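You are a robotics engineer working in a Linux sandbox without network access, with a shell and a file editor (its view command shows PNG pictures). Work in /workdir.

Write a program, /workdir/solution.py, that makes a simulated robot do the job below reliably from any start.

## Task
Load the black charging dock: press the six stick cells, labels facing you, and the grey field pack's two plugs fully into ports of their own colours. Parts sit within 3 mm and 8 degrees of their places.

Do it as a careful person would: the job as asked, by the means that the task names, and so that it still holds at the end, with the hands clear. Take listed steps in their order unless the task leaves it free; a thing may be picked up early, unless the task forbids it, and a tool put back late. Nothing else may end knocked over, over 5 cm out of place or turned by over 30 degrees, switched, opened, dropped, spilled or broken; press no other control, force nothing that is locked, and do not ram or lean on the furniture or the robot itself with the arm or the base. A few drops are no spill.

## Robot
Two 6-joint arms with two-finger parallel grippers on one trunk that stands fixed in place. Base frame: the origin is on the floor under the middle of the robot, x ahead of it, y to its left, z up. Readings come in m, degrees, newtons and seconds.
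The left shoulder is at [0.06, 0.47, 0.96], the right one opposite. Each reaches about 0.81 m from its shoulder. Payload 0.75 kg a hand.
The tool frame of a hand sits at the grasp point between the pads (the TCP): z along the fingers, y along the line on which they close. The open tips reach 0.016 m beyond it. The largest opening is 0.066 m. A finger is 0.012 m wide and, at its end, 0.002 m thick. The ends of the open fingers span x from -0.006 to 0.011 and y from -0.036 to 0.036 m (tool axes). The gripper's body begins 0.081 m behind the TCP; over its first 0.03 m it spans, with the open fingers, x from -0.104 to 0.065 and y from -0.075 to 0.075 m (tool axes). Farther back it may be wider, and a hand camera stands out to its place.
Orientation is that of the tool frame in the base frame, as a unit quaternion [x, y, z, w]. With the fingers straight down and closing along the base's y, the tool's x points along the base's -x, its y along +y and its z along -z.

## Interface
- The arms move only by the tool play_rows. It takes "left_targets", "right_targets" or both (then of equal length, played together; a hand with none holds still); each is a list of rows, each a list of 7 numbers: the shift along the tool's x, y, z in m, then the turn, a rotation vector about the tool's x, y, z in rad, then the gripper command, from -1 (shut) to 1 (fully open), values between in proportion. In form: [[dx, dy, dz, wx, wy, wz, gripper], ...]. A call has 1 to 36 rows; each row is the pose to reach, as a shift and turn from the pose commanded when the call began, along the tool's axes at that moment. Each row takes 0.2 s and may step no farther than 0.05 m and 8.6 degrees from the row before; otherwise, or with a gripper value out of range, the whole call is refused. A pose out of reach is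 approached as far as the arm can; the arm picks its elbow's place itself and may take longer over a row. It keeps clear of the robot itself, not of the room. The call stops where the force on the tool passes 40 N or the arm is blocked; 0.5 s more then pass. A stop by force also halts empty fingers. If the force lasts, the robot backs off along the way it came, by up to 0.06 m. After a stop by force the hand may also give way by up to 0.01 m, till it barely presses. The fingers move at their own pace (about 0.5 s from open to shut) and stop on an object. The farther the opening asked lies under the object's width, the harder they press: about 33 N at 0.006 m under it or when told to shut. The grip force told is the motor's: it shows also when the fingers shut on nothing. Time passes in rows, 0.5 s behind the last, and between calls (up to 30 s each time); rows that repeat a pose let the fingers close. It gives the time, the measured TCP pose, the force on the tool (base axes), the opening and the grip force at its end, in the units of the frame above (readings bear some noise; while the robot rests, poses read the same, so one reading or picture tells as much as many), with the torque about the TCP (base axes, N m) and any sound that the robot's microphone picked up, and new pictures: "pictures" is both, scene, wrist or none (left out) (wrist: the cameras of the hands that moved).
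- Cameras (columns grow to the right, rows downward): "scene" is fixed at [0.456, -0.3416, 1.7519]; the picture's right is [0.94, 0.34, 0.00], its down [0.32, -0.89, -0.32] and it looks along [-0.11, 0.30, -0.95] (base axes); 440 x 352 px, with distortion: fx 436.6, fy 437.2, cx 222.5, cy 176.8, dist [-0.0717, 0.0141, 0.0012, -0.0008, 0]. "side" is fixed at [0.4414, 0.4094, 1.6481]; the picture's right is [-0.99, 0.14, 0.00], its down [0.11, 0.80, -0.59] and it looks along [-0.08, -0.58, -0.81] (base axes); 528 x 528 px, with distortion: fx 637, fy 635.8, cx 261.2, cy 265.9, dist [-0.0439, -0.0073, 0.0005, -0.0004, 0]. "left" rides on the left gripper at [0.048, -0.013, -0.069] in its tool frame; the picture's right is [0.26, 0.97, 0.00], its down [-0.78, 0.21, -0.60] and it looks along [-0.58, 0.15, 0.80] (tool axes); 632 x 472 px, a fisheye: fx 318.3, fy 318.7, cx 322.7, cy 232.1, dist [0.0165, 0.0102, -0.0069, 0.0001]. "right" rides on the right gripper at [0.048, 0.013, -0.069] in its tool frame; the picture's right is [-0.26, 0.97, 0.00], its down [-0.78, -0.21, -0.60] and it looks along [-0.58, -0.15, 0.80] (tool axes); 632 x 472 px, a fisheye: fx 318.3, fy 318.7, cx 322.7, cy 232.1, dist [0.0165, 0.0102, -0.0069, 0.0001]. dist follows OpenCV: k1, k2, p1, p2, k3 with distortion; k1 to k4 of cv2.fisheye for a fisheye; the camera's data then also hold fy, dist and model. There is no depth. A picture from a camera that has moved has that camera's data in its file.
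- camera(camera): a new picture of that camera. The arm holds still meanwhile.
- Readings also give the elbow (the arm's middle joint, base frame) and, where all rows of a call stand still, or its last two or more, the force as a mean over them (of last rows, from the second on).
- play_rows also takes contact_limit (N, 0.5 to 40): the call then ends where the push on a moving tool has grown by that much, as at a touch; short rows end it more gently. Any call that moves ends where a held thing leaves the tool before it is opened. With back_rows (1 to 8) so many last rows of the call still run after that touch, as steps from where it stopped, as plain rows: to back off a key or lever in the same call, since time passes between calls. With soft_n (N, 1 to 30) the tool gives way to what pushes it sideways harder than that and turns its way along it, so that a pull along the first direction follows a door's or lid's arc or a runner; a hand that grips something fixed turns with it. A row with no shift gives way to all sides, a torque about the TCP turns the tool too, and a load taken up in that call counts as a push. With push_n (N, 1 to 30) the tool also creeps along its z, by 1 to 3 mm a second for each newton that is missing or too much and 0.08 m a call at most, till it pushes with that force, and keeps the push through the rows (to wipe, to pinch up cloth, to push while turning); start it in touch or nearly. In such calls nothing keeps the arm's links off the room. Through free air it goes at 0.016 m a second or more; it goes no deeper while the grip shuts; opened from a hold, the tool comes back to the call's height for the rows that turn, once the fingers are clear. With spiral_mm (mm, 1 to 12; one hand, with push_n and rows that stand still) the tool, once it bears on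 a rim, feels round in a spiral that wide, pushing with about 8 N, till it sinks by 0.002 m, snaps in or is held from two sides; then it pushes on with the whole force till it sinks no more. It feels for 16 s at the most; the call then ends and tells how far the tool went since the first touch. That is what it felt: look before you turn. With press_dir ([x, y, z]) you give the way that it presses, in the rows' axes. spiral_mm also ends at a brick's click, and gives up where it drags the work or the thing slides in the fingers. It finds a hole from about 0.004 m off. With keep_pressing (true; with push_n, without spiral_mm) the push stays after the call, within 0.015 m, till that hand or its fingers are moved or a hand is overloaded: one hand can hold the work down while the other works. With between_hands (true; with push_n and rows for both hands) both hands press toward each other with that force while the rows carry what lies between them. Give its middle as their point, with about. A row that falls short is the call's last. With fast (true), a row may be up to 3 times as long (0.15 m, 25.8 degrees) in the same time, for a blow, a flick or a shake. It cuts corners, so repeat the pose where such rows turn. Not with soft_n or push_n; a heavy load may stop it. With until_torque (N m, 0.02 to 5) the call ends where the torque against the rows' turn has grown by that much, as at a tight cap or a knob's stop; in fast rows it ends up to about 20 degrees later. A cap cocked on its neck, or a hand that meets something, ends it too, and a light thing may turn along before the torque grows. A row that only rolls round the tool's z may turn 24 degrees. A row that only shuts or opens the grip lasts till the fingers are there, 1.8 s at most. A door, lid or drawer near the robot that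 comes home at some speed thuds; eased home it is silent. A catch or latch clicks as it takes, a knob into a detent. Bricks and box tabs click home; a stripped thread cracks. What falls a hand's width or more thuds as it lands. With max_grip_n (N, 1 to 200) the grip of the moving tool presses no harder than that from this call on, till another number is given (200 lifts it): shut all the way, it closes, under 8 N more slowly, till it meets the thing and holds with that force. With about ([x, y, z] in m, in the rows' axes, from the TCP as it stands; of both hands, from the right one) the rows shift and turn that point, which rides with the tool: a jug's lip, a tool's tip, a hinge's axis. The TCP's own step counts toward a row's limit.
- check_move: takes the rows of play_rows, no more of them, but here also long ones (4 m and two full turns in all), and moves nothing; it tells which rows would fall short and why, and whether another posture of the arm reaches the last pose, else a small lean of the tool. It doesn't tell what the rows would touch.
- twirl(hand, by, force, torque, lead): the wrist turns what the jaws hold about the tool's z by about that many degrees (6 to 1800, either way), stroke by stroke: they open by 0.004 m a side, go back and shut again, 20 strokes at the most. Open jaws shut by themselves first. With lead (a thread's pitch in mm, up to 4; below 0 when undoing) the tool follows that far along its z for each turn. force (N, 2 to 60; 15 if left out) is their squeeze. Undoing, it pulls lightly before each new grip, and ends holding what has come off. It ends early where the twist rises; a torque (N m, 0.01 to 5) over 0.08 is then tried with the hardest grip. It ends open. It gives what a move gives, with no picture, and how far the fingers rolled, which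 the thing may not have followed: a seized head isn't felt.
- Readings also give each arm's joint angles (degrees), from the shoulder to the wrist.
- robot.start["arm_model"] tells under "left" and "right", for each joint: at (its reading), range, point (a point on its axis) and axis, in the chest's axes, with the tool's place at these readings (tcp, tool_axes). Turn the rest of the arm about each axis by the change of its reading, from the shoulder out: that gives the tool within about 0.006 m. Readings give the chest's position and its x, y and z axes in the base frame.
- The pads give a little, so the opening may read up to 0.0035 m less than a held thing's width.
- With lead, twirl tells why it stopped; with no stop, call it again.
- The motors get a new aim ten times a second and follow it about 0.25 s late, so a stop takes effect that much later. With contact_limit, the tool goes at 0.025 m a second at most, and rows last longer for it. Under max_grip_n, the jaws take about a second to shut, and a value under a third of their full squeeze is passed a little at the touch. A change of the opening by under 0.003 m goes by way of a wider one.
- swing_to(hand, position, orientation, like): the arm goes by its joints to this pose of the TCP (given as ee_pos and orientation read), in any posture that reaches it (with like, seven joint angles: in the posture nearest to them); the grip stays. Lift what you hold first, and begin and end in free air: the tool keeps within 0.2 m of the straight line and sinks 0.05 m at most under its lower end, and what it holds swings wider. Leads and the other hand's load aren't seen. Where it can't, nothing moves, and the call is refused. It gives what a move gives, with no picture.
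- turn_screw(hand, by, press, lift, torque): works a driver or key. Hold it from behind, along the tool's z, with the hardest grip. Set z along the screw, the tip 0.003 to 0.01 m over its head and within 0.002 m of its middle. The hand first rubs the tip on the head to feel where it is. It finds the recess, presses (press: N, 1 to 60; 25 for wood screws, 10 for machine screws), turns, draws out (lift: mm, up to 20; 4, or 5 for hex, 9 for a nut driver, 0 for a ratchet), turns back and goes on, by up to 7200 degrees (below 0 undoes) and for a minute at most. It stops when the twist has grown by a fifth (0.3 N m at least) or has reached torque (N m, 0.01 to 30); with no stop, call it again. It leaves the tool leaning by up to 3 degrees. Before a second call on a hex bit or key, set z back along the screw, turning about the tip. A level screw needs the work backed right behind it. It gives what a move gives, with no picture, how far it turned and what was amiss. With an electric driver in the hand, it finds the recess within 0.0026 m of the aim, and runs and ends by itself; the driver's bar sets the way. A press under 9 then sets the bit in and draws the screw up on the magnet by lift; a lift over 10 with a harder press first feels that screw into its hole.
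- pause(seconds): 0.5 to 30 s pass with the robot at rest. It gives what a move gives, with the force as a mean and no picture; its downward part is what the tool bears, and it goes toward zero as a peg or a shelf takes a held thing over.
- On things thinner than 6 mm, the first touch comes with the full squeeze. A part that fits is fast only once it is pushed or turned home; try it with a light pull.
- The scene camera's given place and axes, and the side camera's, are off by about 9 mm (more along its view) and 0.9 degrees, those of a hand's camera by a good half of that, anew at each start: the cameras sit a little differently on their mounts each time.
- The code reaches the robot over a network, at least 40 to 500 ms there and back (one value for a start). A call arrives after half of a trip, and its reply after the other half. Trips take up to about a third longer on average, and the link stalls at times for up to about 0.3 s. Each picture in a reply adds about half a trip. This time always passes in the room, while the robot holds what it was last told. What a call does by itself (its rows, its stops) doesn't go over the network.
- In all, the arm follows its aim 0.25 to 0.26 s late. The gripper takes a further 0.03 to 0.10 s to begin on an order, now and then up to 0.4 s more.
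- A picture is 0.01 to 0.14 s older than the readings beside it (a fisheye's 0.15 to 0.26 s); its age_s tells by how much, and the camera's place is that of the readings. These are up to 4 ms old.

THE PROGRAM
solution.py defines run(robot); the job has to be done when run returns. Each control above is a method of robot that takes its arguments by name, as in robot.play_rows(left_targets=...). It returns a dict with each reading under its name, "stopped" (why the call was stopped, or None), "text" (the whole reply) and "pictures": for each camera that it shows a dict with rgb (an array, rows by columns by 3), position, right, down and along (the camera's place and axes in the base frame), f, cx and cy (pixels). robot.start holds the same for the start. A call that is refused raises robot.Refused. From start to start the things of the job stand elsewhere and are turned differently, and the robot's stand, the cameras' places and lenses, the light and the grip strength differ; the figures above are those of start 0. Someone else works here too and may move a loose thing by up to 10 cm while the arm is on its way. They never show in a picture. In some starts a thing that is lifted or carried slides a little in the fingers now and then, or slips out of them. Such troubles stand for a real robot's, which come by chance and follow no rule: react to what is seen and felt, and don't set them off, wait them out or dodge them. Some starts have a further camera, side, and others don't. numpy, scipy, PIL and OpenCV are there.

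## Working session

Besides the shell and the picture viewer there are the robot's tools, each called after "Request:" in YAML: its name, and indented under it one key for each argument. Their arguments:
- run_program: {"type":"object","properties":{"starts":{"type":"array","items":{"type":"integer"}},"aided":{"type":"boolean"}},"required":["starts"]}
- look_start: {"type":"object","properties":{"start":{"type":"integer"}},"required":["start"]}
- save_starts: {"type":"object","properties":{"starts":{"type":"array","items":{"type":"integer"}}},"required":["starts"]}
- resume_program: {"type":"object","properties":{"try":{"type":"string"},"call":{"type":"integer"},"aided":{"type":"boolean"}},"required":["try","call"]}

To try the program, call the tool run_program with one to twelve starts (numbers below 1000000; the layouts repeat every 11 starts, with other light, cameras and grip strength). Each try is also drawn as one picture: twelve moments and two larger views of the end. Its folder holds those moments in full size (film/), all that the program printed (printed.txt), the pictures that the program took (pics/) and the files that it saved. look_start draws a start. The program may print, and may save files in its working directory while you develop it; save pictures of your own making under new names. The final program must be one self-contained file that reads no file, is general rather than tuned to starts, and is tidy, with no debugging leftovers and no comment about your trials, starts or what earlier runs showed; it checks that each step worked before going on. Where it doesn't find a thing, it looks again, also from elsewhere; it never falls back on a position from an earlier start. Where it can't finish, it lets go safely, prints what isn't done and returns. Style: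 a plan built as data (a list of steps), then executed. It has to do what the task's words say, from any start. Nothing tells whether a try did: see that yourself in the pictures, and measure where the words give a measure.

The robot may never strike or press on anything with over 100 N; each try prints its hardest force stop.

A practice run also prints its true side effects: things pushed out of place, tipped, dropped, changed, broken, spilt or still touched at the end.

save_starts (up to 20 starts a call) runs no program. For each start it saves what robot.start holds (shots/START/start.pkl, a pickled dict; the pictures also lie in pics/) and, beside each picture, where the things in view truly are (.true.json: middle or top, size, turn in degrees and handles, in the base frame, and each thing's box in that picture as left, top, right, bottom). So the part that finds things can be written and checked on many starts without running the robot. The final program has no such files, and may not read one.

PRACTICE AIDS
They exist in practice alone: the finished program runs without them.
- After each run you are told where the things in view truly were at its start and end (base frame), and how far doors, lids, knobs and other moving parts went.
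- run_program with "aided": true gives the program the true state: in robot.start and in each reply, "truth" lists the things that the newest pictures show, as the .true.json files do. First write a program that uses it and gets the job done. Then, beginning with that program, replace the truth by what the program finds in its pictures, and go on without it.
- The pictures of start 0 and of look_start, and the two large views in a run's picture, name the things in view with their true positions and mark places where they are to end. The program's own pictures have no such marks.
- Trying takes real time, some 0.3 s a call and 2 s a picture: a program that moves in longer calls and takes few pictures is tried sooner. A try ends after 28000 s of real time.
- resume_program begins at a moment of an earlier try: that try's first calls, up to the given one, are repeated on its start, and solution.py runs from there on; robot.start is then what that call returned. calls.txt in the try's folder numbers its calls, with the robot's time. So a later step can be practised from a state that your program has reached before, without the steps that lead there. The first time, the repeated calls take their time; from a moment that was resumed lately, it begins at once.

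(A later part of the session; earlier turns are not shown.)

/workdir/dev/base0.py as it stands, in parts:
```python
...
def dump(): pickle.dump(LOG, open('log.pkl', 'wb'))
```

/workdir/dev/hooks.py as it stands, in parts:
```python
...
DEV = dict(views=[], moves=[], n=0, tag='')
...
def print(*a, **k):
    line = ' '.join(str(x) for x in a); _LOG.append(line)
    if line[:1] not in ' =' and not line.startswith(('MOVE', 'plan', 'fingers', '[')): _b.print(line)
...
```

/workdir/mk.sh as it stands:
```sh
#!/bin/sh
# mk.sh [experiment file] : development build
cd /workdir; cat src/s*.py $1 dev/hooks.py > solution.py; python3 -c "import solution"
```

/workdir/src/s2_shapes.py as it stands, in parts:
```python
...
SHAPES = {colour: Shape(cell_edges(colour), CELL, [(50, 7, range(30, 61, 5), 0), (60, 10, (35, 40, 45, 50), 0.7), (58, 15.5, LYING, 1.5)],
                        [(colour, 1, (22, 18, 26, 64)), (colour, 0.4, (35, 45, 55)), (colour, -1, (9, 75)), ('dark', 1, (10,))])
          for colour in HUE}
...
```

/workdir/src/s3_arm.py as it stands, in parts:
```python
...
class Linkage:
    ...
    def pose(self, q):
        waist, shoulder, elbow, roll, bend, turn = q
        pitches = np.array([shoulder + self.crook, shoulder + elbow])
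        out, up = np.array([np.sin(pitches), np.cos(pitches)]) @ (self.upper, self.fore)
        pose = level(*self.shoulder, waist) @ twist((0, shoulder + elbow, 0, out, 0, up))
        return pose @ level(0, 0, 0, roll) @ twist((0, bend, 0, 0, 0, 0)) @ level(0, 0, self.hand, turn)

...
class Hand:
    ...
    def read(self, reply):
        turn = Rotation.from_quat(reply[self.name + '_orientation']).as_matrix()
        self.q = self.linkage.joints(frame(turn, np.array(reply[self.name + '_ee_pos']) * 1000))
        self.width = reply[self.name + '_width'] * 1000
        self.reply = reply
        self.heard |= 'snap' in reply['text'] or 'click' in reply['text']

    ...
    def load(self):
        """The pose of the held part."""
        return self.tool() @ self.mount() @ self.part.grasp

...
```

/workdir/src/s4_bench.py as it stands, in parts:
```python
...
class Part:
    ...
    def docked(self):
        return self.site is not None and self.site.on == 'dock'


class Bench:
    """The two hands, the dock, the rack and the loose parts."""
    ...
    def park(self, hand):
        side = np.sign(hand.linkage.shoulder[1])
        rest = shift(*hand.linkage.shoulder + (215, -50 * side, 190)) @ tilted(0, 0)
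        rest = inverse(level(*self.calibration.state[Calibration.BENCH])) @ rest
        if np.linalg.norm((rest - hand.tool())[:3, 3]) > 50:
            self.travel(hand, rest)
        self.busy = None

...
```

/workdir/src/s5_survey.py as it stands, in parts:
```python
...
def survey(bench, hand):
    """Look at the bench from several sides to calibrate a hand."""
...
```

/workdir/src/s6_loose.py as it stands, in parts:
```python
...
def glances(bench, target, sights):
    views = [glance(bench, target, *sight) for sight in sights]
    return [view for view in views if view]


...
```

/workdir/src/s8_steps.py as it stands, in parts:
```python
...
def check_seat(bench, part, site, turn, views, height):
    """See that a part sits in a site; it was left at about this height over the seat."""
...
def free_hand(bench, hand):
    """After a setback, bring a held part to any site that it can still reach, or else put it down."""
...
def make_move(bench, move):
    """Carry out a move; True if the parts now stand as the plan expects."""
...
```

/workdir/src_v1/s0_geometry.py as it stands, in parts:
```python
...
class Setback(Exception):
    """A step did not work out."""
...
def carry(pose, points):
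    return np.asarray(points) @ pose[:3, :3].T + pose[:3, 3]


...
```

```bash
cd /workdir; cat src/s7*.py src/s8*.py; cat dev/hooks.py dev/x4.py
```

```text
# ---------------------------------------------------------------- planning the moves

# tool is the tool's pose in the part's frame, and pad the point of the tool that meets the part's axis.
Grasp = namedtuple('Grasp', 'tool pad side width cost')
Move = namedtuple('Move', 'part hand grasp site turn')
BACK_OFF = 30           # a hand comes and goes along its fingers from so far
EFFORT = {'dock': 1, 'rack': 1.8, 'table': 4}
WIDE, NARROW = 10, 4    # how much wider than a part the fingers are to take it and to leave it


def grasps(part):
    for (height, depth, tilts, cost), side in itertools.product(part.pinches, (0, 90, 180, 270)):
        pad, width = np.array([3.2, 0, depth]), 2 * part.box.high[0 if side % 180 else 1]
        for tilt in tilts:
            yield Grasp(shift(0, 0, height) @ tilted(side, tilt) @ shift(*-pad), pad, side, width,
                        cost + ((tilt - 42) / 40) ** 2 + 0.15 * (side != 0))


class Planner:
    """Finds the cheapest moves that bring parts to their ports, by way of the rack or the table where needed."""

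    def __init__(self, bench, wanted):
        self.bench, self.wanted, self.parts = bench, wanted, bench.standing()
        shapes = {part.kind: part for part in wanted}
        sites = bench.sites + TABLE_SITES * any(part.site is None for part in wanted)
        self.spots = [(site, turn, bench.seat(site, turn), shapes[kind].box) for site in sites
                      for kind in sorted(set(site.takes) & set(shapes))[:1] for turn in site.turns]
        self.goals = range(len(self.spots))
        self.start = tuple(range(len(self.spots), len(self.spots) + len(self.parts)))
        self.spots += [(part.site, part.turn, part.pose, part.box) for part in self.parts]
        self.fixed = bench.boxes()[:-len(self.parts)] + bench.ground()
        self.grasps = {kind: list(grasps(part)) for kind, part in shapes.items()}
        self.room, self.stance, self.offers, self.to_go = map(
            functools.lru_cache(None), (self.room, self.stance, self.offers, self.to_go))

    def room(self, kind, spot, index, opening):
        """The cost of a grasp's nearness to fixed things, and of a part at each other spot."""
        grasp, (site, _, pose, body) = self.grasps[kind][index], self.spots[spot]
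        tool, points = pose @ grasp.tool, hand_points(round(grasp.width + opening))
        points = np.vstack([carry(tool @ shift(0, 0, -back), points) for back in (0, BACK_OFF / 2, BACK_OFF)])
        if site and site.on == 'table':
            points = np.vstack([points, carry(pose, body.skin(5))])
        fixed = gaps(points, self.fixed, 10).min()
        if fixed < (1.5 if site else 0.3):
            return np.inf, None
        boxes = [box.moved(place) for _, _, place, box in self.spots]
        eye, axis = carry(tool, EYE), carry(pose, np.outer((0.12, 0.3, 0.48), Z) * body.high[2])
        hiding = np.array([np.mean(box.grown(3).entry(eye, axis) < 1) for box in boxes])
        others = gaps(points, boxes, 8)
        costs = np.where(others < 1, np.inf, 0.008 * (8 - others) ** 2 + hiding * (0.6 if opening == WIDE else 2.5))
        costs[[i == spot or site is not None and other[0] == site for i, other in enumerate(self.spots)]] = 0
        return 0.05 * max(0, 8 - fixed) + self.snagging(spot, tool, grasp.width + opening), costs

    def snagging(self, spot, tool, width):
        """The cost of meeting leads on the way to a plug, which its own lead would push away."""
        part = self.parts[spot - len(self.goals)]
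        if spot in self.goals or not part.leads:
            return 0
        way = [tool @ shift(0, 0, -back) for back in span(0, BACK_OFF, 10)]
        way += [shift(0, 0, up) @ way[-1] for up in span(12, 72, 12)]
        cost = 0
        for plug, lead in part.leads.items():
            near, _ = hand_tree(round(width)).query(np.vstack([carry(inverse(pose), lead) for pose in way]), distance_upper_bound=6)
            cost += (4.5 if plug is part else 1.5) * (1 - np.exp(-np.clip(1 - near / 6, 0, 1).sum() / 4))
        return cost

    def stance(self, kind, spot, index, hand):
        """The cost of an arm's strain at a grasp."""
        tool = self.spots[spot][2] @ self.grasps[kind][index].tool
        slack = min(hand.slack(pose) for pose in (tool, tool @ shift(0, 0, -BACK_OFF), shift(0, 0, 30) @ tool))
        return np.inf if slack < 9 else (max(0, 28 - slack) / 20) ** 2

    def offers(self, kind, source, goal):
        """The ways to move a part between two spots: cost, cost per occupied spot, hand and grasp."""
        found, site, origin = [], self.spots[goal][0], self.spots[source][0]
        loose = origin is None or origin.on == 'table'
        if kind not in site.takes or site == origin or origin and site.on == 'table':
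            return found
        for hand, (index, grasp) in itertools.product(self.bench.hands, enumerate(self.grasps[kind])):
            cost = EFFORT[site.on] + grasp.cost + self.stance(kind, source, index, hand) + self.stance(kind, goal, index, hand)
            if cost < np.inf and (loose or grasp.pad[2] < 12) and self.room(kind, source, index, WIDE)[0] < np.inf:
                (take, near_source), (leave, near_goal) = self.room(kind, source, index, WIDE), self.room(kind, goal, index, NARROW)
                if leave < np.inf:
                    found.append((cost + take + leave, near_source + near_goal, hand, grasp))
        return found

    def to_go(self, kind, spot, moves=4):
        """The least cost of docking a part from a spot if no other part were in the way."""
        site = self.spots[spot][0]
        if site and site.on == 'dock':
            return 0
        return min((offer[0] + self.to_go(kind, goal, moves - 1) for goal in self.goals if moves
                    for offer in self.offers(kind, spot, goal)), default=np.inf)

    def solve(self):
        """The moves that dock the most of the wanted parts."""
        movable = [i for i, part in enumerate(self.parts)
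                   if part in self.wanted and 0 < self.to_go(part.kind, self.start[i]) < np.inf]
        order, closed, best = itertools.count(), set(), (np.inf, [])
        queue = [(0, next(order), 0, self.start, [])]
        while queue and len(closed) < 3000 and best[0]:
            _, _, cost, state, moves = heapq.heappop(queue)
            layout = frozenset(zip((part.kind for part in self.parts), state))
            if layout in closed:
                continue
            closed.add(layout)
            open_parts = [i for i in movable if self.to_go(self.parts[i].kind, state[i])]
            best = min(best, (len(open_parts), moves), key=lambda found: found[0])
            taken = {self.spots[spot][0] for spot in state}
            for i, goal in itertools.product(open_parts, self.goals):
                part, (site, turn, _, _), rest = self.parts[i], self.spots[goal], list(state[:i] + state[i + 1:])
                ways = [(price + near[rest].sum() + 0.8 * part.failures.count((hand, grasp.side)), hand, grasp)
                        for price, near, hand, grasp in (self.offers(part.kind, state[i], goal) if site not in taken else [])]
                price, hand, grasp = min(ways, key=lambda way: way[0], default=(np.inf, None, None))
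                after = (*state[:i], goal, *state[i + 1:])
                price += cost + 0.05 * bool(moves and moves[-1].hand is not hand)
                promise = price + 1.3 * sum(self.to_go(self.parts[k].kind, after[k]) for k in movable) if hand else np.inf
                if promise < np.inf:
                    heapq.heappush(queue, (promise, next(order), price, after, moves + [Move(part, hand, grasp, site, turn)]))
        print('plan', len(closed), round(cost, 2))
        return best[1]


# ---------------------------------------------------------------- taking and inserting

SHOULDER = np.radians([0, 1, 0, 0, 0, 0])


def confirm(bench, part, hand):
    """See whether a part is still about where it was, and refine its pose."""
    view = bench.look(hand)
    spreads = [(0.02, 0.02, 0.04, 0.6, 0.6, 1.0)] if part.site and part.kind in HUE else [(0.06, 0.06, 0.08, 1.5, 1.5, 0.7)]
    for spread, least in zip(spreads + [(0.1, 0.1, 0.15, 4, 4, 2)], (0.42, 0.62)):
        pose, share = bench.refit(part, [view], part.pose, spread)
        print('    confirm', round(share, 2), untwist(inverse(part.pose) @ pose))
        if share > least:
            part.pose = pose
            return True
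    return False


def check_load(bench, hand):
    """See that the hand still holds its part; True if it has not slid since the last look."""
    before = hand.part.grasp
    if not bench.look(hand).holds:
        raise Setback(f'the {hand.part.name} is not seen in the hand')
    return np.linalg.norm((hand.part.grasp - before)[:3, 3]) < 2.5


def take(bench, part, hand, grasp):
    """Grasp a part and lift it clear."""
    def give_up(reason):
        hand.grip(grasp.width + WIDE)
        hand.glide([hand.tool() @ shift(0, 0, -BACK_OFF / 2), shift(0, 0, 40) @ hand.tool() @ shift(0, 0, -BACK_OFF)])
        part.lose(part.pose)
        raise Setback(reason)

    hand.opening = grasp.width + WIDE
    bench.travel(hand, part.pose @ grasp.tool @ shift(0, 0, -BACK_OFF))
    for back in (12, 0):
        if (back or part in bench.plugs or not part.site) and not confirm(bench, part, hand):
            give_up(f'the {part.name} is not where it was')
        tool = part.pose @ grasp.tool
        if hand.slack(tool) < 4 or bench.clearance(hand, tool, hand.opening, but=part) < -2:
            give_up(f'the {part.name} has moved out of reach')
        hand.glide([shift(0, 0, 2) @ tool @ shift(0, 0, -back)])
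    hand.play([hand.aim + SHOULDER * np.degrees(hand.steer(grasp.pad, carry(tool, grasp.pad), 2))] * 2)
    print('    grasp error', untwist(inverse(tool) @ hand.tool())[3:])
    if np.linalg.norm((hand.tool() - tool)[:3, 3]) > 4.5:
        give_up(f'the hand did not get to the {part.name}')
    hand.grip(0)
    print('    width', hand.width)
    if not grasp.width - 3 < hand.width < grasp.width + 1:
        give_up(f'the fingers missed the {part.name}')
    rise = 15 + (part.site.clear if part.site else 15)
    hand.part, hand.pad, part.site = part, grasp.pad, None
    part.grasp = inverse(hand.tool() @ hand.mount()) @ part.pose
    hand.glide([shift(0, 0, rise) @ hand.tool()])
    check_load(bench, hand)


def can_insert(bench, hand, seat):
    """Whether the hand has reach and room at a seat, holding its part as it does."""
    tool = hand.carrying_to(seat)
    return all(hand.slack(pose) > 4 and bench.clearance(hand, pose, hand.width + 2) > -1.5
               for pose in (tool, shift(0, 0, 30) @ tool))


def hover(bench, hand, site, turn):
    """Hold the part's nose just over a site's hole, starting anew whenever it slides in the fingers."""
    for _ in range(5):
        seat = bench.seat(site, turn)
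        if not can_insert(bench, hand, seat):
            break
        over = hand.carrying_to(seat @ shift(0, 0, site.clear + 20))
        if np.linalg.norm((over - hand.tool())[:3, 3]) > 30 or np.abs(hand.joints(over) - hand.q).max() > 0.15 or not hand.in_step:
            bench.travel(hand, over)
            if not check_load(bench, hand):
                continue
        mouth = hand.joints(hand.carrying_to(seat @ shift(0, 0, site.catch)))
        floor = hand.tool(mouth)[2, 3] - site.catch + site.clear
        hand.go([hand.raised(hand.q, floor + 14)] + [hand.raised(mouth, floor + 14)] * 2 + [hand.raised(mouth, floor + 3.5)], 5.0)
        if check_load(bench, hand):
            return bench.seat(site, turn)
    raise Setback(f'the {hand.part.name} lies badly in the hand')


def feel_for_hole(hand, site, seat, start):
    """Set the nose lightly on the rim, start mm ahead of the hole, and wag it forward until it is in."""
    nose, mouth = carry(hand.mount() @ hand.part.grasp, (0, 0, 0)), carry(seat, (0, 0, site.catch))
    sideways = unit(hand.tool()[:3, 1] * (1, 1, 0))
    axes = np.array([np.cross(sideways, Z), sideways, Z])
    way = np.degrees(hand.steer(nose, mouth + start * axes[0]))
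    hand.play([hand.aim + SHOULDER * (way + 0.55)] * 3, 1.5)
    _, slopes = slopes_of(lambda q: axes @ carry(hand.tool(q), nose), hand.q, 0.01 * np.eye(6)[:, [1, 3, 4]])
    steps = 0.01 * np.eye(6)[:, [1, 3, 4]] @ np.linalg.inv(slopes)
    rest, forward, wags, rim, push, goal = hand.aim, 0, {1: 1.6, -1: -1.6}, -np.inf, 0.5, None
    for side in (1, -1) * 12:
        x, y, z = axes @ (carry(hand.tool(), nose) - mouth)
        print('    feel', np.array([x, y, z]), np.degrees(hand.q - hand.aim), round(forward, 1), round(wags[-side], 1))
        rim = max(rim, z)
        if hand.heard or z < min(max(rim, 0.5), 1.0) - 2:
            return True
        if x > 3 or abs(y) > 4 or z > 4 or push > 1.9 or not hand.in_step:
            break
        if z < max(rim, 0) - 0.55:
            push += 0.3
        elif goal is None:
            goal = x
        else:
            goal += 0.3
            forward = np.clip(forward + 0.5 * (goal - x), -1.5, 7)
            wags[-side] = np.clip(wags[-side] - 0.7 * (1.2 * side + y), -4, 4)
        aim = rest + steps @ (forward, wags[side], 0)
        aim[1] = hand.q[1] + np.radians(push)
        hand.play([aim] * 2)
    return False


def press(hand, site, seat):
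    """Push the held part down until it snaps in, or sits in the rack; its height over the seat."""
    lowest, hardest = (0.8, 1.4) if site.on == 'rack' else (-1.5, 3.6)
    give = np.radians(0.6)
    for _ in range(30):
        place = carry(inverse(seat), hand.load()[:3, 3])
        print('    press', place, np.degrees(hand.q - hand.aim))
        if hand.heard or place[2] < lowest or np.degrees(hand.aim - hand.q)[1] > hardest or not hand.in_step:
            break
        upright = hand.joints(hand.carrying_to(seat @ shift(*place)))
        aim = np.clip(hand.aim + 0.4 * (upright - hand.q), hand.q - hand.SAG - give, hand.q - hand.SAG + give)
        aim[1] = hand.aim[1] + np.radians(0.3)
        hand.play([aim])
    return place[2]


def let_go(hand, pose):
    """Ease the push, stand the held part upright, open the fingers and draw back."""
    part = hand.part
    hand.play([hand.q - hand.SAG + 0.8 * SHOULDER] * 2)
    pinch = carry(inverse(hand.mount() @ part.grasp), hand.pad)
    hand.steer(hand.pad, carry(pose, pinch), 2)
    hand.grip(hand.width + NARROW + 0.5)
    hand.part, part.grasp, part.pose = None, None, pose
    hand.glide([hand.tool() @ shift(0, 0, -BACK_OFF)])


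def check_seat(bench, part, site, turn, views, height):
    """See that a part sits in a site; it was left at about this height over the seat."""
    seat = bench.seat(site, turn)
    fits = [bench.refit(part, views, seat @ shift(0, 0, z), (0.04, 0.04, 0.04, 0.4, 0.4, 1.2), pivot=4)
            for z in span(0, max(height, 3), 3)]
    part.pose, share = max(fits, key=lambda found: found[1])
    print('    seated', part.name, site.name, round(share, 2), untwist(inverse(seat) @ part.pose)[3:], round(lean_of(part.pose), 1))
    if share < 0.4 or (part.pose - seat)[2, 3] > sitting_height(site):
        part.lose(seat)
        raise Setback(f'the {part.name} does not sit in {site.name}')
    part.site, part.turn = site, turn


def insert(bench, hand, site, turn):
    """Carry the held part to a site, press it home, let go and see that it sits there."""
    part = hand.part
    for start in (-0.6, -2.2, -1.2, -3.0, 0.5):
        seat, hand.heard = hover(bench, hand, site, turn), False
        if feel_for_hole(hand, site, seat, start):
            height = press(hand, site, seat)
            if hand.heard or height < sitting_height(site):
                let_go(hand, seat @ shift(0, 0, max(height, 0) * (site.on == 'rack')))
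                return check_seat(bench, part, site, turn, [bench.look(hand)], height)
        hand.glide([shift(0, 0, 8) @ hand.carrying_to(seat @ shift(0, 0, site.clear))])
    raise Setback(f'the {part.name} found no way into {site.name}')


def let_fall(hand):
    hand.grip(hand.width + NARROW + 2)
    hand.part.lose(hand.load())
    hand.part = None
    hand.glide([hand.tool() @ shift(0, 0, -15)])
    hand.go([hand.raised(hand.q, 130)])


def lay_down(bench, hand, pose):
    """Bring the tool down to a pose just over the table and let go there."""
    bench.travel(hand, shift(0, 0, 30) @ pose)
    hand.glide([pose])
    let_fall(hand)


def resting_place(bench, hand):
    """A tool pose that holds its part just over a free piece of the table."""
    body = hand.part.box.moved(hand.mount() @ hand.part.grasp).skin(10)
    near = hand.load()[:2, 3] if hand.part in bench.plugs else (-185, 80)
    places = sorted(grid((-185, -90, -70), range(-60, 331, 30)), key=lambda place: np.linalg.norm(place - near))
    for place, tilt, heading in itertools.product(places, (10, 30), (0, -45, 45, -90, 90)):
        pose = tilted(heading, tilt)
        points = carry(pose, np.vstack([body, hand_points(round(hand.width))]))
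        pose[:3, 3] = *place - carry(pose, body).mean(0)[:2], 3 - points[:, 2].min()
        if hand.slack(pose) > 10 and gaps(points + pose[:3, 3], bench.boxes() + bench.UNSEEN).min() > 15:
            return pose
    return hand.tool()


def free_hand(bench, hand):
    """After a setback, bring a held part to any site that it can still reach, or else put it down."""
    if hand.part and hand.width > 3.5:
        spots = [spot for spot in bench.free_spots(hand.part) if can_insert(bench, hand, bench.seat(*spot))]
        for spot in spots[:1] + spots[1:][-1:]:
            try:
                if hand.part and hand.width > 3.5:
                    insert(bench, hand, *spot)
            except Setback as setback:
                print(f'Setback: {setback}.')
    if hand.part and hand.width > 3.5:
        lay_down(bench, hand, resting_place(bench, hand))
    elif hand.part:
        let_fall(hand)


def make_move(bench, move):
    """Carry out a move; True if the parts now stand as the plan expects."""
    DEV['tag'] = move.site.name; checkpoint(bench, move); print('== ', move.part.name, move.site.name, 'call', DEV['n'])
    try:
        take(bench, move.part, move.hand, move.grasp)
        if move.site.on == 'table':
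            lay_down(bench, move.hand, move.hand.carrying_to(bench.seat(move.site, move.turn)))
        else:
            insert(bench, move.hand, move.site, move.turn)
    except Setback as setback:
        print(f'Setback: {setback}.')
        move.part.failures.append((move.hand, move.grasp.side))
        free_hand(bench, move.hand)
        return False
    return move.site.on != 'table' and move.part in bench.cells


def load(bench, parts):
    """Dock these parts, looking and planning anew after each setback and each move of a lead."""
    for _ in range(18):
        for part in parts:
            if part in bench.plugs and part.pose is not None and not part.docked():
                study(bench, part, part.pose)
            if part.pose is None:
                seek(bench, part)
        wanted = [part for part in parts if part.pose is not None and not part.docked()]
        moves = Planner(bench, wanted).solve() if wanted else []
        for move in moves:
            t = move.grasp.tool
            print('MOVE', move.part.name, move.hand.name, 'side', move.grasp.side, 'tilt', round(180 - lean_of(t)), move.grasp.pad[2], move.site.name, move.turn)
        if not moves:
            return
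        for move in moves:
            if not make_move(bench, move):
                break


# ================= development hooks (not part of the final program)
import pickle, time as _time
np.set_printoptions(precision=2, suppress=True, linewidth=200)
DEV = dict(views=[], moves=[], n=0, tag='')
import builtins as _b
_LOG = []
def print(*a, **k):
    line = ' '.join(str(x) for x in a); _LOG.append(line)
    if line[:1] not in ' =' and not line.startswith(('MOVE', 'plan', 'fingers', '[')): _b.print(line)
def _pack(view):
    return dict(png=cv2.imencode('.png', view.image[..., :3].astype(np.uint8))[1], lens=view.lens, pose=view.pose.copy(),
                mask=cv2.imencode('.png', view.mask)[1], q=getattr(view, 'q', None))
_lock = Bench.lock
def _lock_hook(self, hand, view):
    ok = _lock(self, hand, view)
    r = view.result
    e = dict(_pack(view), tag=DEV['tag'], hand=hand.name, ok=ok, call=getattr(view, 'call', -1), width=hand.width, mount=hand.mount(), state=self.calibration.state.copy(),
             items=[(t.edges.astype(np.float32), t.place(r.state)) for t in view.targets], aim=hand.aim.copy(), rack=self.rack())
    s = ''
    if hasattr(view, 'load'):
        e['load'] = view.load[0].astype(np.float32), view.load[1]
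        s = f' load {view.load[2].hits}/{view.load[2].sought} {np.degrees(view.load[2].state[:3])}{view.load[2].state[3:]} at {untwist(view.pose @ view.load[1])[3:]}'
    print(f'  [v{len(DEV["views"])} c{e["call"]}] {hand.name} lock {ok} {r.hits.sum()}/{r.sought.sum()} {np.degrees(r.state[:3])}{r.state[3:6]}' + s)
    DEV['views'].append(e)
    return ok
Bench.lock = _lock_hook
_picture = Hand.picture
def _picture_hook(self):
    v = _picture(self); v.call = DEV['n']; return v
Hand.picture = _picture_hook
_play = Hand.play
def _play_hook(self, aims, pace=28.0, **o):
    q0, a0 = self.q.copy(), self.aim.copy()
    ok = _play(self, aims, pace, **o)
    DEV['moves'].append(dict(hand=self.name, q0=q0, aim0=a0, q=self.q.copy(), aim=self.aim.copy(), way=self.way.copy(), tag=DEV['tag'], ok=ok, n=DEV['n'], in_step=self.in_step))
    return ok
Hand.play = _play_hook
class _Robot:
    def __init__(s, robot): s._r = robot
    def __getattr__(s, k):
        a = getattr(s._r, k)
        if not callable(a) or k == 'Refused': return a
        def call(**kw):
            DEV['n'] += 1
            r = a(**kw)
            extra = [l for l in r['text'].split('\n') if not l.startswith(('time_s', 'left', 'right', 'chest', 'taken', 'truth', 'pictures', 'stops so far'))] if k != 'camera' else []
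            if r.get('stopped') or extra: print(f'  !! c{DEV["n"]} {k}', r.get('stopped'), [x[:200] for x in extra])
            if r.get('truth'): DEV['truth'] = r['truth']; DEV.setdefault('truths', []).append((DEV['n'], r['truth']))
            return r
        return call
_run = run
def run(robot):
    t = _time.process_time()
    try:
        _run(_Robot(robot))
    finally:
        print('calls', DEV['n'], 'views', len(DEV['views']), 'cpu', round(_time.process_time() - t))
        pickle.dump(DEV, open('log.pkl', 'wb')); open('dev.txt', 'w').write('\n'.join(_LOG) + '\n')
def checkpoint(bench):
    d = dict(state=bench.calibration.state, cov=bench.calibration.covariance, sites=[tuple(s) for s in bench.sites], start=bench.robot.start,
             cells=[(c.kind, c.pose, c.site and c.site.name, c.turn) for c in bench.cells], busy=bench.busy and bench.busy.name,
             hands=[{k: getattr(h, k) for k in ('q', 'aim', 'way', 'looked', 'opening', 'in_step', 'width')} for h in bench.hands], n=DEV['n'])
    d['start'] = {k: v for k, v in d['start'].items() if k != 'pictures'}
    pickle.dump(d, open('ck.pkl', 'wb')); print('checkpoint at call', DEV['n'])
def restore(robot):
    import glob
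    ds = [pickle.load(open(f, 'rb')) for f in glob.glob('/workdir/runs/*/ck.pkl')]
    def miss(d):
        return sum(np.abs(Linkage(d['start']['arm_model'][n], np.array(d['start']['chest position'])).pose(h['q'])[:3, 3] - np.array(robot.start[n + '_ee_pos']) * 1000).sum() for n, h in zip(('right', 'left'), d['hands']))
    d = min(ds, key=miss); print('restored', round(miss(d), 2))
    class R: start = d['start']
    bench = Bench(R); bench.robot = robot; bench.rack_found = True; DEV['n'] = d['n']
    bench.calibration.state, bench.calibration.covariance, bench.sites = d['state'], d['cov'], [Site(*s) for s in d['sites'] if s[3][0] in HUE] + PLUG_SITES
    bench.cells = [Part(k, p, next((s for s in bench.sites if s.name == n), None), t) for k, p, n, t in d['cells']]
    for h, v in zip(bench.hands, d['hands']):
        h.robot = robot; h.__dict__.update(v)
        if h.name == d['busy']: bench.busy = h
    return bench


def run(robot):
    import os
    if 'arm_model' in robot.start and robot.start['time_s'] < 1:
        bench = Bench(robot)
        find_dock(bench)
        for hand in bench.hands:
            survey(bench, hand)
        read_ports(bench); read_rack(bench)
        print([s.name for s in bench.sites], [(c.kind, c.turn) for c in bench.cells])
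        load(bench, bench.cells)
        checkpoint(bench)
    else:
        bench = restore(robot)
    DEV['tag'] = 'plugs'
    load(bench, bench.plugs)
    for h in bench.hands[::-1]: bench.park(h)
    print('DONE', [p.name for p in bench.cells + bench.plugs if not p.docked()])
```

```bash
cd /workdir; python3 - <<'EOF'
import re
p='src/s7_planner.py'; s=open(p).read()
s=s.replace("""        part = self.parts[spot - len(self.goals)]
        if spot in self.goals or not part.leads:
            return 0
""","""        part = None if spot in self.goals else self.parts[spot - len(self.goals)]
        if part is None or not part.leads:
            return 0
""")
open(p,'w').write(s)
EOF
cat dev/pc.py dev/pt.py dev/lib.py; time python3 dev/pc.py 010_start0 007_start3 010_start2 007_start1
```

```text
"""offline cell planner test from a run's calibration: pc.py RUN"""
exec(open('/workdir/dev/rs.py').read().split("\nif __name__")[0])
def show(ms): print('  ',[f"{m.part.kind[0]} {m.hand.name[0]} s{m.grasp.side} t{round(180-lean_of(m.grasp.tool))} d{m.grasp.pad[2]:.0f}>{m.site.name[4:15]},{m.turn}" for m in ms])
def cellbench(r,view=12):
    D=loadrun(r); n=int(r.split('start')[1]); b=Bench(Fake(n%11)); b.calibration.state=D['views'][min(view,len(D['views'])-1)]['state']; b.rack_found=True
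    for i,c in enumerate('blue red red blue blue red'.split()): b.sites.append(Site(f'the {c} port {i+1}','dock',(0,i*24.,DECK-6.4),(c,),(0,),6.4,6.4))
    for i,(c,t) in enumerate(zip('red blue blue red red blue'.split(),(0,90,0,180,90,0))):
        s=Site(f'the slot {i+1}','rack',(0,i*32.,4),tuple(HUE),(t%180,t%180+180),19.3,12.3); b.sites.append(s); b.cells.append(Part(c,b.seat(s,t),s,t))
    return b
if __name__=='__main__':
  for r in sys.argv[1:]:
    b=cellbench(r); t0=time.time(); P=Planner(b,b.cells); print(r,np.degrees(b.calibration.state[8:14]))
    for i,src in enumerate(P.start):
        kind=P.parts[i].kind; out=[]
        for g in P.goals:
            o=P.offers(kind,src,g)
            if o and P.spots[g][0].on=='dock':
                out.append(P.spots[g][0].name[-1]+':'+','.join(sorted({f"{h.name[0]}{gr.side}" for _,_,h,gr in o})))
        print('  slot',i+1,kind,P.parts[i].turn,out)
    show(P.solve()); print(round(time.time()-t0))
"""offline planner test from the logged plug poses"""
exec(open('/workdir/dev/lp.py').read().split("\nif __name__")[0])
P={(r,k):(pose,pack) for f in ('1','7') for r,k,pose,pack in pickle.load(open(f'v/lp_{f}.pkl','rb'))}
def show(ms): print('  ',[f"{m.part.kind[0]} {m.hand.name[0]} s{m.grasp.side} t{round(180-lean_of(m.grasp.tool))} d{m.grasp.pad[2]:.0f}>{m.site.name[4:15]},{m.turn}" for m in ms])
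for n in map(int,sys.argv[1:]):
    D,b,V,T=setup(f'009_start{n}'); b.cells=[]; t0=time.time(); print('layout',n)
    for i,c in enumerate('blue red red blue blue red'.split()): b.sites.append(Site(f'the {c} port {i+1}','dock',(0,i*24.,DECK-6.4),(c,),(0,),6.4,6.4))
    for i,(c,t) in enumerate(zip('red blue blue red red blue'.split(),(0,90,0,180,90,0))):
        s=Site(f'the slot {i+1}','rack',(0,i*32.,4),tuple(HUE),(t%180,t%180+180),19.3,12.3); b.sites.append(s); b.cells.append(Part(c,b.seat(s,t),s,t))
    ms=Planner(b,b.cells).solve(); show(ms); print(round(time.time()-t0))
    for m in ms: m.part.site,m.part.turn,m.part.pose=m.site,m.turn,b.seat(m.site,m.turn)
    for p in b.plugs: p.pose,b.pack=P[f'009_start{n}',p.kind]
    show(Planner(b,b.plugs).solve())
import sys,glob,pickle,json,os
sys.path.insert(0,'/workdir')
from mont import mont
def _src(upto=99):
    return [f for f in sorted(glob.glob('/workdir/src/s*.py'))]
for _f in _src(): exec(compile(open(_f).read(),_f,'exec'))
DEV=dict(views=[]);np.set_printoptions(precision=2,suppress=True,linewidth=200)
def bgr(v): return np.ascontiguousarray(np.clip(v.image[...,2::-1],0,255).astype(np.uint8))
def overlay(view,items,sc=1,crop=None,gamma=1.0,mask=False):
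    im=bgr(view)
    if gamma!=1: im=(255*(im/255.)**gamma).astype(np.uint8)
    x0,y0,x1,y1=crop or (0,0,im.shape[1],im.shape[0])
    if mask: cv2.drawContours(im,cv2.findContours(view.mask,cv2.RETR_LIST,1)[0],-1,(255,0,255),1)
    im=cv2.getRectSubPix(im,(x1-x0,y1-y0),((x0+x1-1)/2,(y0+y1-1)/2))
    im=cv2.resize(im,None,fx=sc,fy=sc,interpolation=cv2.INTER_CUBIC)
    for k,(edges,pose) in enumerate(items):
        _,px,_=view.visible(edges,pose)
        for p in px: cv2.circle(im,tuple(np.round((p-(x0,y0)+.5)*sc-.5).astype(int)),1 if sc>1.5 else 0,((0,255,0),(255,0,255),(0,255,255))[k%3],-1)
    return im
def around(view,P,r):
    c=view.pixels(P); return (int(c[0]-r),int(c[1]-r),int(c[0]+r),int(c[1]+r))
010_start0 [-0.56  0.47 -0.41  2.71  1.23 -0.72]
  slot 1 red 0 ['2:r0', '3:r0', '6:r0']
  slot 2 blue 90 ['1:r0', '4:r0', '5:r0']
  slot 3 blue 0 ['1:r0,r90', '4:r0,r90', '5:r0,r90']
  slot 4 red 180 []
  slot 5 red 90 ['2:r0', '3:r0', '6:r0']
  slot 6 blue 0 ['1:r0,r90', '4:r0,r90', '5:r0,r90']
plan 436 11.2
   ['r r s0 t45 d7>red port 2,0', 'b r s0 t40 d7>blue port 4,0', 'b r s90 t30 d7>blue port 1,0', 'r r s270 t40 d7>slot 2,90', 'r r s0 t40 d7>red port 6,0', 'r r s0 t50 d10>red port 3,0', 'b r s0 t50 d10>blue port 5,0']
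35
007_start3 [ 1.08 -0.15  0.23  1.18  1.65 -1.83]
  slot 1 red 0 ['2:r0', '3:r0', '6:r0']
  slot 2 blue 90 ['1:r0', '4:r0', '5:r0']
  slot 3 blue 0 ['1:r0,r90', '4:r0,r90', '5:r0,r90']
  slot 4 red 180 []
  slot 5 red 90 ['2:r0', '3:r0', '6:r0']
  slot 6 blue 0 ['1:r0,r90', '4:r0,r90', '5:r0,r90']
plan 408 10.98
   ['r r s0 t45 d7>red port 2,0', 'b r s0 t40 d7>blue port 4,0', 'b r s90 t30 d7>blue port 1,0', 'r r s270 t40 d7>slot 2,90', 'r r s0 t40 d7>red port 6,0', 'r r s0 t50 d10>red port 3,0', 'b r s0 t50 d10>blue port 5,0']
36
010_start2 [ 0.42 -0.53  0.51 -0.    0.24 -2.33]
  slot 1 red 0 ['2:l0,l270,r0', '3:l0,l270,r0', '6:l0,l270,r0']
  slot 2 blue 90 ['1:l270,r0', '4:l270,r0', '5:l270,r0']
  slot 3 blue 0 ['1:l270,r0,r90', '4:l0,l270,r0,r90', '5:l0,l270,r0,r90']
  slot 4 red 180 []
  slot 5 red 90 ['2:l270,r0', '3:l270,r0', '6:l270,r0']
  slot 6 blue 0 ['1:l270,r0,r90', '4:l0,l270,r0,r90', '5:l0,l270,r0,r90']
plan 152 9.78
   ['r r s0 t45 d7>red port 3,0', 'b l s270 t40 d7>blue port 4,0', 'b l s270 t45 d7>blue port 5,0', 'r r s180 t40 d7>slot 2,270', 'r l s270 t40 d7>red port 6,0', 'r r s90 t45 d7>red port 2,0', 'b r s90 t30 d7>blue port 1,0']
52
007_start1 [-1.94  0.78 -0.79  2.66 -4.49 -1.98]
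  slot 1 red 0 ['2:l0,l270,r0', '3:l0,l270,r0', '6:l0,l270']
  slot 2 blue 90 ['1:l270,r0', '4:l270', '5:l270']
  slot 3 blue 0 ['1:l0,l270,r0,r90', '4:l0,l270', '5:l0,l270']
  slot 4 red 180 []
  slot 5 red 90 ['2:l270,r0', '3:l270,r0', '6:l270']
  slot 6 blue 0 ['1:l0,l270,r90', '4:l0,l270,r90', '5:l0,l270']
plan 386 10.82
   ['r l s0 t50 d7>red port 3,0', 'b l s270 t50 d7>blue port 4,0', 'b l s270 t45 d7>blue port 5,0', 'b r s0 t50 d7>blue port 1,0', 'r r s270 t40 d7>slot 2,90', 'r l s270 t45 d7>red port 6,0', 'r r s0 t50 d10>red port 2,0']
48
real	2m52.497s
user	2m50.040s
sys	0m0.367s
```

```bash
cd /workdir; cat > src/s9_plan.py <<'EOF'


# ---------------------------------------------------------------- the job

def calibrate(bench):
    for hand in bench.hands:
        survey(bench, hand)
    if not bench.rack_found:
        raise Setback('the rack was not found')


def inspect(bench, parts):
    """Look at docked parts from the front; one that does not sit in its port counts as loose again."""
    parts, views = [part for part in parts if part.docked()], []
    for part in sorted(parts, key=lambda part: part.site.place[1]):
        middle = carry(part.pose, (0, 0, 15))
        if not views or middle[1] > seen + 30:
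            seen = middle[1] + 20
            views = glances(bench, middle + 20 * Y, [(-15, 55, 170), (15, 55, 170)])
        try:
            check_seat(bench, part, part.site, part.turn, views, 6)
        except Setback as setback:
            print(f'Setback: {setback}.')


def dock(bench, parts):
    """Dock parts until a look at them shows that all are home."""
    for _ in range(3):
        load(bench, parts)
        inspect(bench, parts)
        if all(part.docked() for part in parts):
            return


def dock_cells(bench):
    dock(bench, bench.cells)


def dock_plugs(bench):
    dock(bench, bench.plugs)


def clear_hands(bench):
    for hand in sorted(bench.hands, key=lambda hand: hand is not bench.busy):
        free_hand(bench, hand)
        bench.park(hand)


PLAN = [('find the dock', find_dock),
        ('calibrate the hands', calibrate),
        ('read the ports', read_ports),
        ('read the rack', read_rack),
        ('dock the cells', dock_cells),
        ('dock the plugs', dock_plugs),
        ('make sure of the cells', dock_cells),
        ('clear the hands', clear_hands)]


def attempt(bench, name, step):
    """Run a step, once more after a setback; False if it fails both times."""
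    for _ in range(2):
        try:
            step(bench)
            return True
        except (Setback, bench.robot.Refused) as setback:
            print(f'Could not {name}: {setback}.')
    return False


def run(robot):
    bench = Bench(robot)
    for name, step in PLAN:
        if not attempt(bench, name, step):
            attempt(bench, *PLAN[-1])
            break
    open_parts = [part.name for part in bench.cells + bench.plugs if not part.docked()]
    open_parts += ['cells'] * (not bench.cells)
    print('Not docked: ' + ', '.join(open_parts) + '.' if open_parts else 'All cells and plugs are docked.')
EOF
python3 - <<'EOF'
p='/workdir/dev/hooks.py'; s=open(p).read()
s=s[:s.index('def checkpoint(bench)')]
s+='''_CK = []
def checkpoint(bench, move):
    import io
    mine = {id(v): k for k, v in globals().items() if isinstance(v, type) and v.__module__ == Bench.__module__}
    class P(pickle.Pickler):
        def persistent_id(self, o):
            if isinstance(o, _Robot): return 'robot'
            if isinstance(o, View): return 'none'
            if isinstance(o, np.ndarray) and o.size > 100000: return 'none'
            if isinstance(o, type) and id(o) in mine: return 'cls:' + mine[id(o)]
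            return None
    last, bench.last = getattr(bench, 'last', None), None
    f = io.BytesIO(); P(f).dump((bench, move)); bench.last = last
    _CK.append(dict(n=DEV['n'], data=f.getvalue(), ee=np.array([h.linkage.pose(h.q)[:3, 3] for h in bench.hands]), time=bench.hands[0].reply['time_s']))
    pickle.dump(_CK, open('ck2.pkl', 'wb'))
def load_checkpoint(d, robot):
    import io
    class U(pickle.Unpickler):
        def persistent_load(self, k):
            return robot if k == 'robot' else None if k == 'none' else globals()[k[4:]]
    bench, move = U(io.BytesIO(d['data'])).load()
    bench.views = []
    for part in bench.cells + bench.plugs:
        part.edges, part.box, part.pinches, part.probes = SHAPES[part.kind]
    return bench, move
def restore(robot):
    import glob
    ee = np.array([robot.start[n + '_ee_pos'] for n in ('right', 'left')]) * 1000
    best = None
    for f in sorted(glob.glob('/workdir/runs/*/ck2.pkl')):
        for d in pickle.load(open(f, 'rb')):
            miss = np.abs(d['ee'] - ee).sum()
            if best is None or miss < best[0] - 1e-6: best = miss, f, d
    print('restored', round(best[0], 2), best[1], best[2]['n']); DEV['n'] = best[2]['n']
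    return load_checkpoint(best[2], robot)
'''
open(p,'w').write(s)
EOF
cat > dev/x5.py <<'EOF'


_full_run = run
def run(robot):
    if 'arm_model' in robot.start and robot.start['time_s'] < 1:
        return _full_run(robot)
    bench, move = restore(robot)
    make_move(bench, move)
    if move.part in bench.cells:
        dock_cells(bench)
    dock_plugs(bench)
    clear_hands(bench)
    print('open:', [p.name for p in bench.cells + bench.plugs if not p.docked()])
EOF
./mk.sh dev/x5.py && echo ok
```

```text
ok
```

Request:
run_program:
  starts: [0,2,8,1]
  aided: true

```text
start 0: the program ran to its end; ended at 2203 s after 785 calls; force stops 1, the hardest at 40 N; side effects: none; picture: runs/012_start0/film.png
truly, at the start (base frame, m): stick cell middle [0.435, -0.094, 0.906], turned 90.0 degrees; stick cell middle [0.435, -0.03, 0.906], turned -90.0 degrees; stick cell middle [0.435, -0.126, 0.906], turned -90.0 degrees; stick cell middle [0.435, -0.19, 0.906], turned -90.0 degrees; stick cell middle [0.435, -0.062, 0.906], turned 0.0 degrees; stick cell middle [0.435, -0.158, 0.906], turned 0.0 degrees; field pack plug middle [0.474, 0.064, 0.882], turned -28.0 degrees; balance plug middle [0.473, 0.097, 0.879], turned -31.0 degrees; balance lead middle [0.447, 0.116, 0.888]; field pack lead middle [0.487, 0.078, 0.897]; spinner middle [0.51, -0.395, 0.998], turned -90.0 degrees; cracked airscrew middle [0.51, -0.395, 0.971], turned -65.0 degrees; field pack middle [0.564, 0.13, 0.882], turned -170.0 degrees; nut driver middle [0.655, -0.08, 0.877], turned 180.0 degrees
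truly, at the end (base frame, m): stick cell middle [0.571, -0.055, 0.92], turned -88.0 degrees; stick cell middle [0.571, -0.08, 0.92], turned -89.0 degrees; stick cell middle [0.571, -0.176, 0.92], turned -90.0 degrees; stick cell middle [0.572, -0.152, 0.92], turned -90.0 degrees; stick cell middle [0.572, -0.128, 0.92], turned -90.0 degrees; stick cell middle [0.572, -0.105, 0.92], turned -89.0 degrees; field pack plug middle [0.571, -0.025, 0.908], turned -91.0 degrees; balance plug middle [0.571, 0.003, 0.897], turned 90.0 degrees; spinner middle [0.51, -0.395, 0.998], turned -90.0 degrees; cracked airscrew middle [0.51, -0.395, 0.971], turned -65.0 degrees; new airscrew middle [0.5, -0.53, 0.89], turned 0.0 degrees; scrap tray middle [0.505, -0.627, 0.88], turned -90.0 degrees; plywood strip middle [0.552, 0.617, 0.877], turned -117.0 degrees; tape measure middle [0.604, 0.554, 0.881], turned -114.0 degrees; tape measure hook middle [0.617, 0.534, 0.881], slid to -0.0 (shut 0.0, open 0.05)
truly, parts that move: rear left motor turns from 0 (shut) to 360 (open) degrees: -0 at the start, -0 to -0 on the way, -0 at the end; tape measure hook slides from 0 (shut) to 50 (open) mm: -0 at the start, -0 to -0 on the way, -0 at the end; pitch stick turns from 0 (shut) to 27 (open) degrees: -0 at the start, -0 to -0 on the way, -0 at the end; roll gimbal turns from 0 (shut) to 25 (open) degrees: 0 at the start, 0 to 0 on the way, 0 at the end
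Setback: the fingers missed the white plug.
Setback: the yellow plug does not sit in the yellow port.
All cells and plugs are docked.
calls 785 views 175 cpu 380

start 2: the program ran to its end; ended at 1815 s after 649 calls; force stops 0; side effects: none; picture: runs/012_start2/film.png
truly, at the start (base frame, m): stick cell middle [0.335, 0.006, 0.906], turned 90.0 degrees; stick cell middle [0.335, 0.07, 0.906], turned -90.0 degrees; stick cell middle [0.335, -0.026, 0.906], turned -90.0 degrees; stick cell middle [0.335, -0.09, 0.906], turned -90.0 degrees; stick cell middle [0.335, 0.038, 0.906], turned 0.0 degrees; stick cell middle [0.335, -0.058, 0.906], turned 0.0 degrees; field pack plug middle [0.216, 0.1, 0.862], turned 79.0 degrees; balance plug middle [0.377, 0.163, 0.879], turned -135.0 degrees; field pack lead middle [0.32, 0.135, 0.889]; balance lead middle [0.36, 0.172, 0.889]; spinner middle [0.41, -0.295, 0.998], turned -90.0 degrees; cracked airscrew middle [0.41, -0.295, 0.971], turned -65.0 degrees; field pack middle [0.466, 0.217, 0.882], turned -150.0 degrees; nut driver middle [0.555, 0.02, 0.877], turned 180.0 degrees; speed controller board middle [0.59, -0.11, 0.882], turned -90.0 degrees; flight battery middle [0.615, 0.091, 0.883], turned 91.0 degrees
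truly, at the end (base frame, m): stick cell middle [0.471, -0.052, 0.92], turned -90.0 degrees; stick cell middle [0.471, -0.004, 0.92], turned -90.0 degrees; stick cell middle [0.471, -0.076, 0.92], turned -90.0 degrees; stick cell middle [0.471, -0.028, 0.92], turned -89.0 degrees; stick cell middle [0.471, 0.045, 0.92], turned -90.0 degrees; stick cell middle [0.472, 0.02, 0.92], turned -89.0 degrees; field pack plug middle [0.472, 0.074, 0.908], turned -91.0 degrees; balance plug middle [0.363, 0.136, 0.872], turned -162.0 degrees; spinner middle [0.41, -0.295, 0.998], turned -90.0 degrees; cracked airscrew middle [0.41, -0.295, 0.971], turned -65.0 degrees; new airscrew middle [0.4, -0.43, 0.89], turned 0.0 degrees; scrap tray middle [0.405, -0.527, 0.88], turned -90.0 degrees; flight battery middle [0.558, 0.479, 0.883], turned -91.0 degrees; white battery minus lead middle [0.559, 0.383, 0.872]; balance lead middle [0.362, 0.135, 0.886]; field pack middle [0.455, 0.183, 0.882], turned -132.0 degrees
truly, parts that move: pitch stick turns from 0 (shut) to 27 (open) degrees: -0 at the start, -0 to -0 on the way, -0 at the end
Setback: the hand did not get to the blue cell.
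Setback: the white plug is not where it was.
Setback: the yellow plug found no way into the yellow port.
Not docked: white plug.
calls 649 views 138 cpu 338

start 8: the program ran to its end; ended at 1459 s after 550 calls; force stops 0; side effects: none; picture: runs/012_start8/film.png
truly, at the start (base frame, m): stick cell middle [0.335, -0.144, 0.906], turned 90.0 degrees; stick cell middle [0.335, -0.08, 0.906], turned -90.0 degrees; stick cell middle [0.335, -0.176, 0.906], turned -90.0 degrees; stick cell middle [0.335, -0.24, 0.906], turned -90.0 degrees; stick cell middle [0.335, -0.112, 0.906], turned 0.0 degrees; stick cell middle [0.335, -0.208, 0.906], turned 0.0 degrees; field pack plug middle [0.402, -0.021, 0.882], turned -173.0 degrees; balance plug middle [0.269, -0.032, 0.88], turned -121.0 degrees; spinner middle [0.41, -0.445, 0.998], turned -90.0 degrees; cracked airscrew middle [0.41, -0.445, 0.971], turned -65.0 degrees; tape measure middle [0.504, 0.504, 0.881], turned -114.0 degrees; plywood strip middle [0.452, 0.567, 0.877], turned -117.0 degrees; tape measure hook middle [0.517, 0.484, 0.881], slid to -0.0 (shut 0.0, open 0.05); masking tape roll middle [0.555, 0.572, 0.884], turned -90.0 degrees; rear left propeller nut middle [0.298, 0.67, 0.908], turned -90.0 degrees; rear left propeller middle [0.31, 0.675, 0.901], turned -90.0 degrees
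truly, at the end (base frame, m): stick cell middle [0.471, -0.202, 0.92], turned -91.0 degrees; stick cell middle [0.471, -0.226, 0.92], turned -91.0 degrees; stick cell middle [0.472, -0.154, 0.92], turned -90.0 degrees; stick cell middle [0.472, -0.106, 0.92], turned -90.0 degrees; stick cell middle [0.471, -0.178, 0.92], turned -90.0 degrees; stick cell middle [0.471, -0.13, 0.92], turned -91.0 degrees; field pack plug middle [0.472, -0.076, 0.908], turned -89.0 degrees; balance plug middle [0.471, -0.046, 0.897], turned 91.0 degrees; spinner middle [0.41, -0.445, 0.998], turned -90.0 degrees; cracked airscrew middle [0.41, -0.445, 0.971], turned -65.0 degrees; new airscrew middle [0.4, -0.58, 0.89], turned 0.0 degrees; plywood strip middle [0.452, 0.567, 0.877], turned -117.0 degrees; rear left motor middle [0.298, 0.67, 0.889], turned to -0.0 degrees (shut 0.0, open 360.0); tape measure middle [0.504, 0.504, 0.881], turned -114.0 degrees; tape measure hook middle [0.517, 0.484, 0.881], slid to -0.0 (shut 0.0, open 0.05); brass wool ball middle [0.57, -0.44, 0.888], turned -90.0 degrees
truly, parts that move: tape measure hook slides from 0 (shut) to 50 (open) mm: -0 at the start, -0 to -0 on the way, -0 at the end; rear left motor turns from 0 (shut) to 360 (open) degrees: -0 at the start, -0 to -0 on the way, -0 at the end; pitch stick turns from 0 (shut) to 27 (open) degrees: -0 at the start, -0 to -0 on the way, -0 at the end; roll gimbal turns from 0 (shut) to 25 (open) degrees: 0 at the start, 0 to 0 on the way, 0 at the end
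Setback: the yellow plug does not sit in the wide spare slot.
All cells and plugs are docked.
calls 550 views 118 cpu 267

start 1: the program ran to its end; ended at 1343 s after 454 calls; force stops 0; side effects: none; picture: runs/012_start1/film.png
truly, at the start (base frame, m): stick cell middle [0.385, 0.056, 0.906], turned 90.0 degrees; stick cell middle [0.385, 0.12, 0.906], turned -90.0 degrees; stick cell middle [0.385, 0.024, 0.906], turned -90.0 degrees; stick cell middle [0.385, -0.04, 0.906], turned -90.0 degrees; stick cell middle [0.385, 0.088, 0.906], turned 0.0 degrees; stick cell middle [0.385, -0.008, 0.906], turned 0.0 degrees; field pack plug middle [0.423, 0.214, 0.882], turned 56.0 degrees; balance plug middle [0.453, 0.204, 0.879], turned -34.0 degrees; balance lead middle [0.411, 0.226, 0.907]; field pack lead middle [0.411, 0.203, 0.897]; spinner middle [0.46, -0.245, 0.998], turned -90.0 degrees; cracked airscrew middle [0.46, -0.245, 0.971], turned -65.0 degrees; field pack middle [0.504, 0.227, 0.882], turned 167.0 degrees; nut driver middle [0.605, 0.07, 0.877], turned 180.0 degrees; new airscrew middle [0.45, -0.38, 0.89], turned 0.0 degrees; flight battery middle [0.665, 0.141, 0.883], turned 91.0 degrees
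truly, at the end (base frame, m): stick cell middle [0.522, 0.094, 0.92], turned -93.0 degrees; stick cell middle [0.522, 0.07, 0.92], turned -89.0 degrees; stick cell middle [0.521, -0.026, 0.92], turned -89.0 degrees; stick cell middle [0.521, 0.023, 0.92], turned -90.0 degrees; stick cell middle [0.521, -0.002, 0.92], turned -89.0 degrees; stick cell middle [0.522, 0.045, 0.92], turned -88.0 degrees; field pack plug middle [0.424, 0.216, 0.882], turned 70.0 degrees; balance plug middle [0.522, 0.154, 0.897], turned -90.0 degrees; spinner middle [0.46, -0.245, 0.998], turned -90.0 degrees; cracked airscrew middle [0.46, -0.245, 0.971], turned -65.0 degrees; new airscrew middle [0.45, -0.38, 0.89], turned 0.0 degrees; scrap tray middle [0.455, -0.477, 0.88], turned -90.0 degrees; field pack lead middle [0.408, 0.204, 0.895]; balance lead middle [0.463, 0.203, 0.92]; field pack middle [0.504, 0.227, 0.882], turned 167.0 degrees; white battery minus lead middle [0.609, 0.433, 0.872]
truly, parts that move: pitch stick turns from 0 (shut) to 27 (open) degrees: -0 at the start, -0 to -0 on the way, -0 at the end
Setback: the yellow plug is not where it was.
Not docked: yellow plug.
calls 454 views 123 cpu 249
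```

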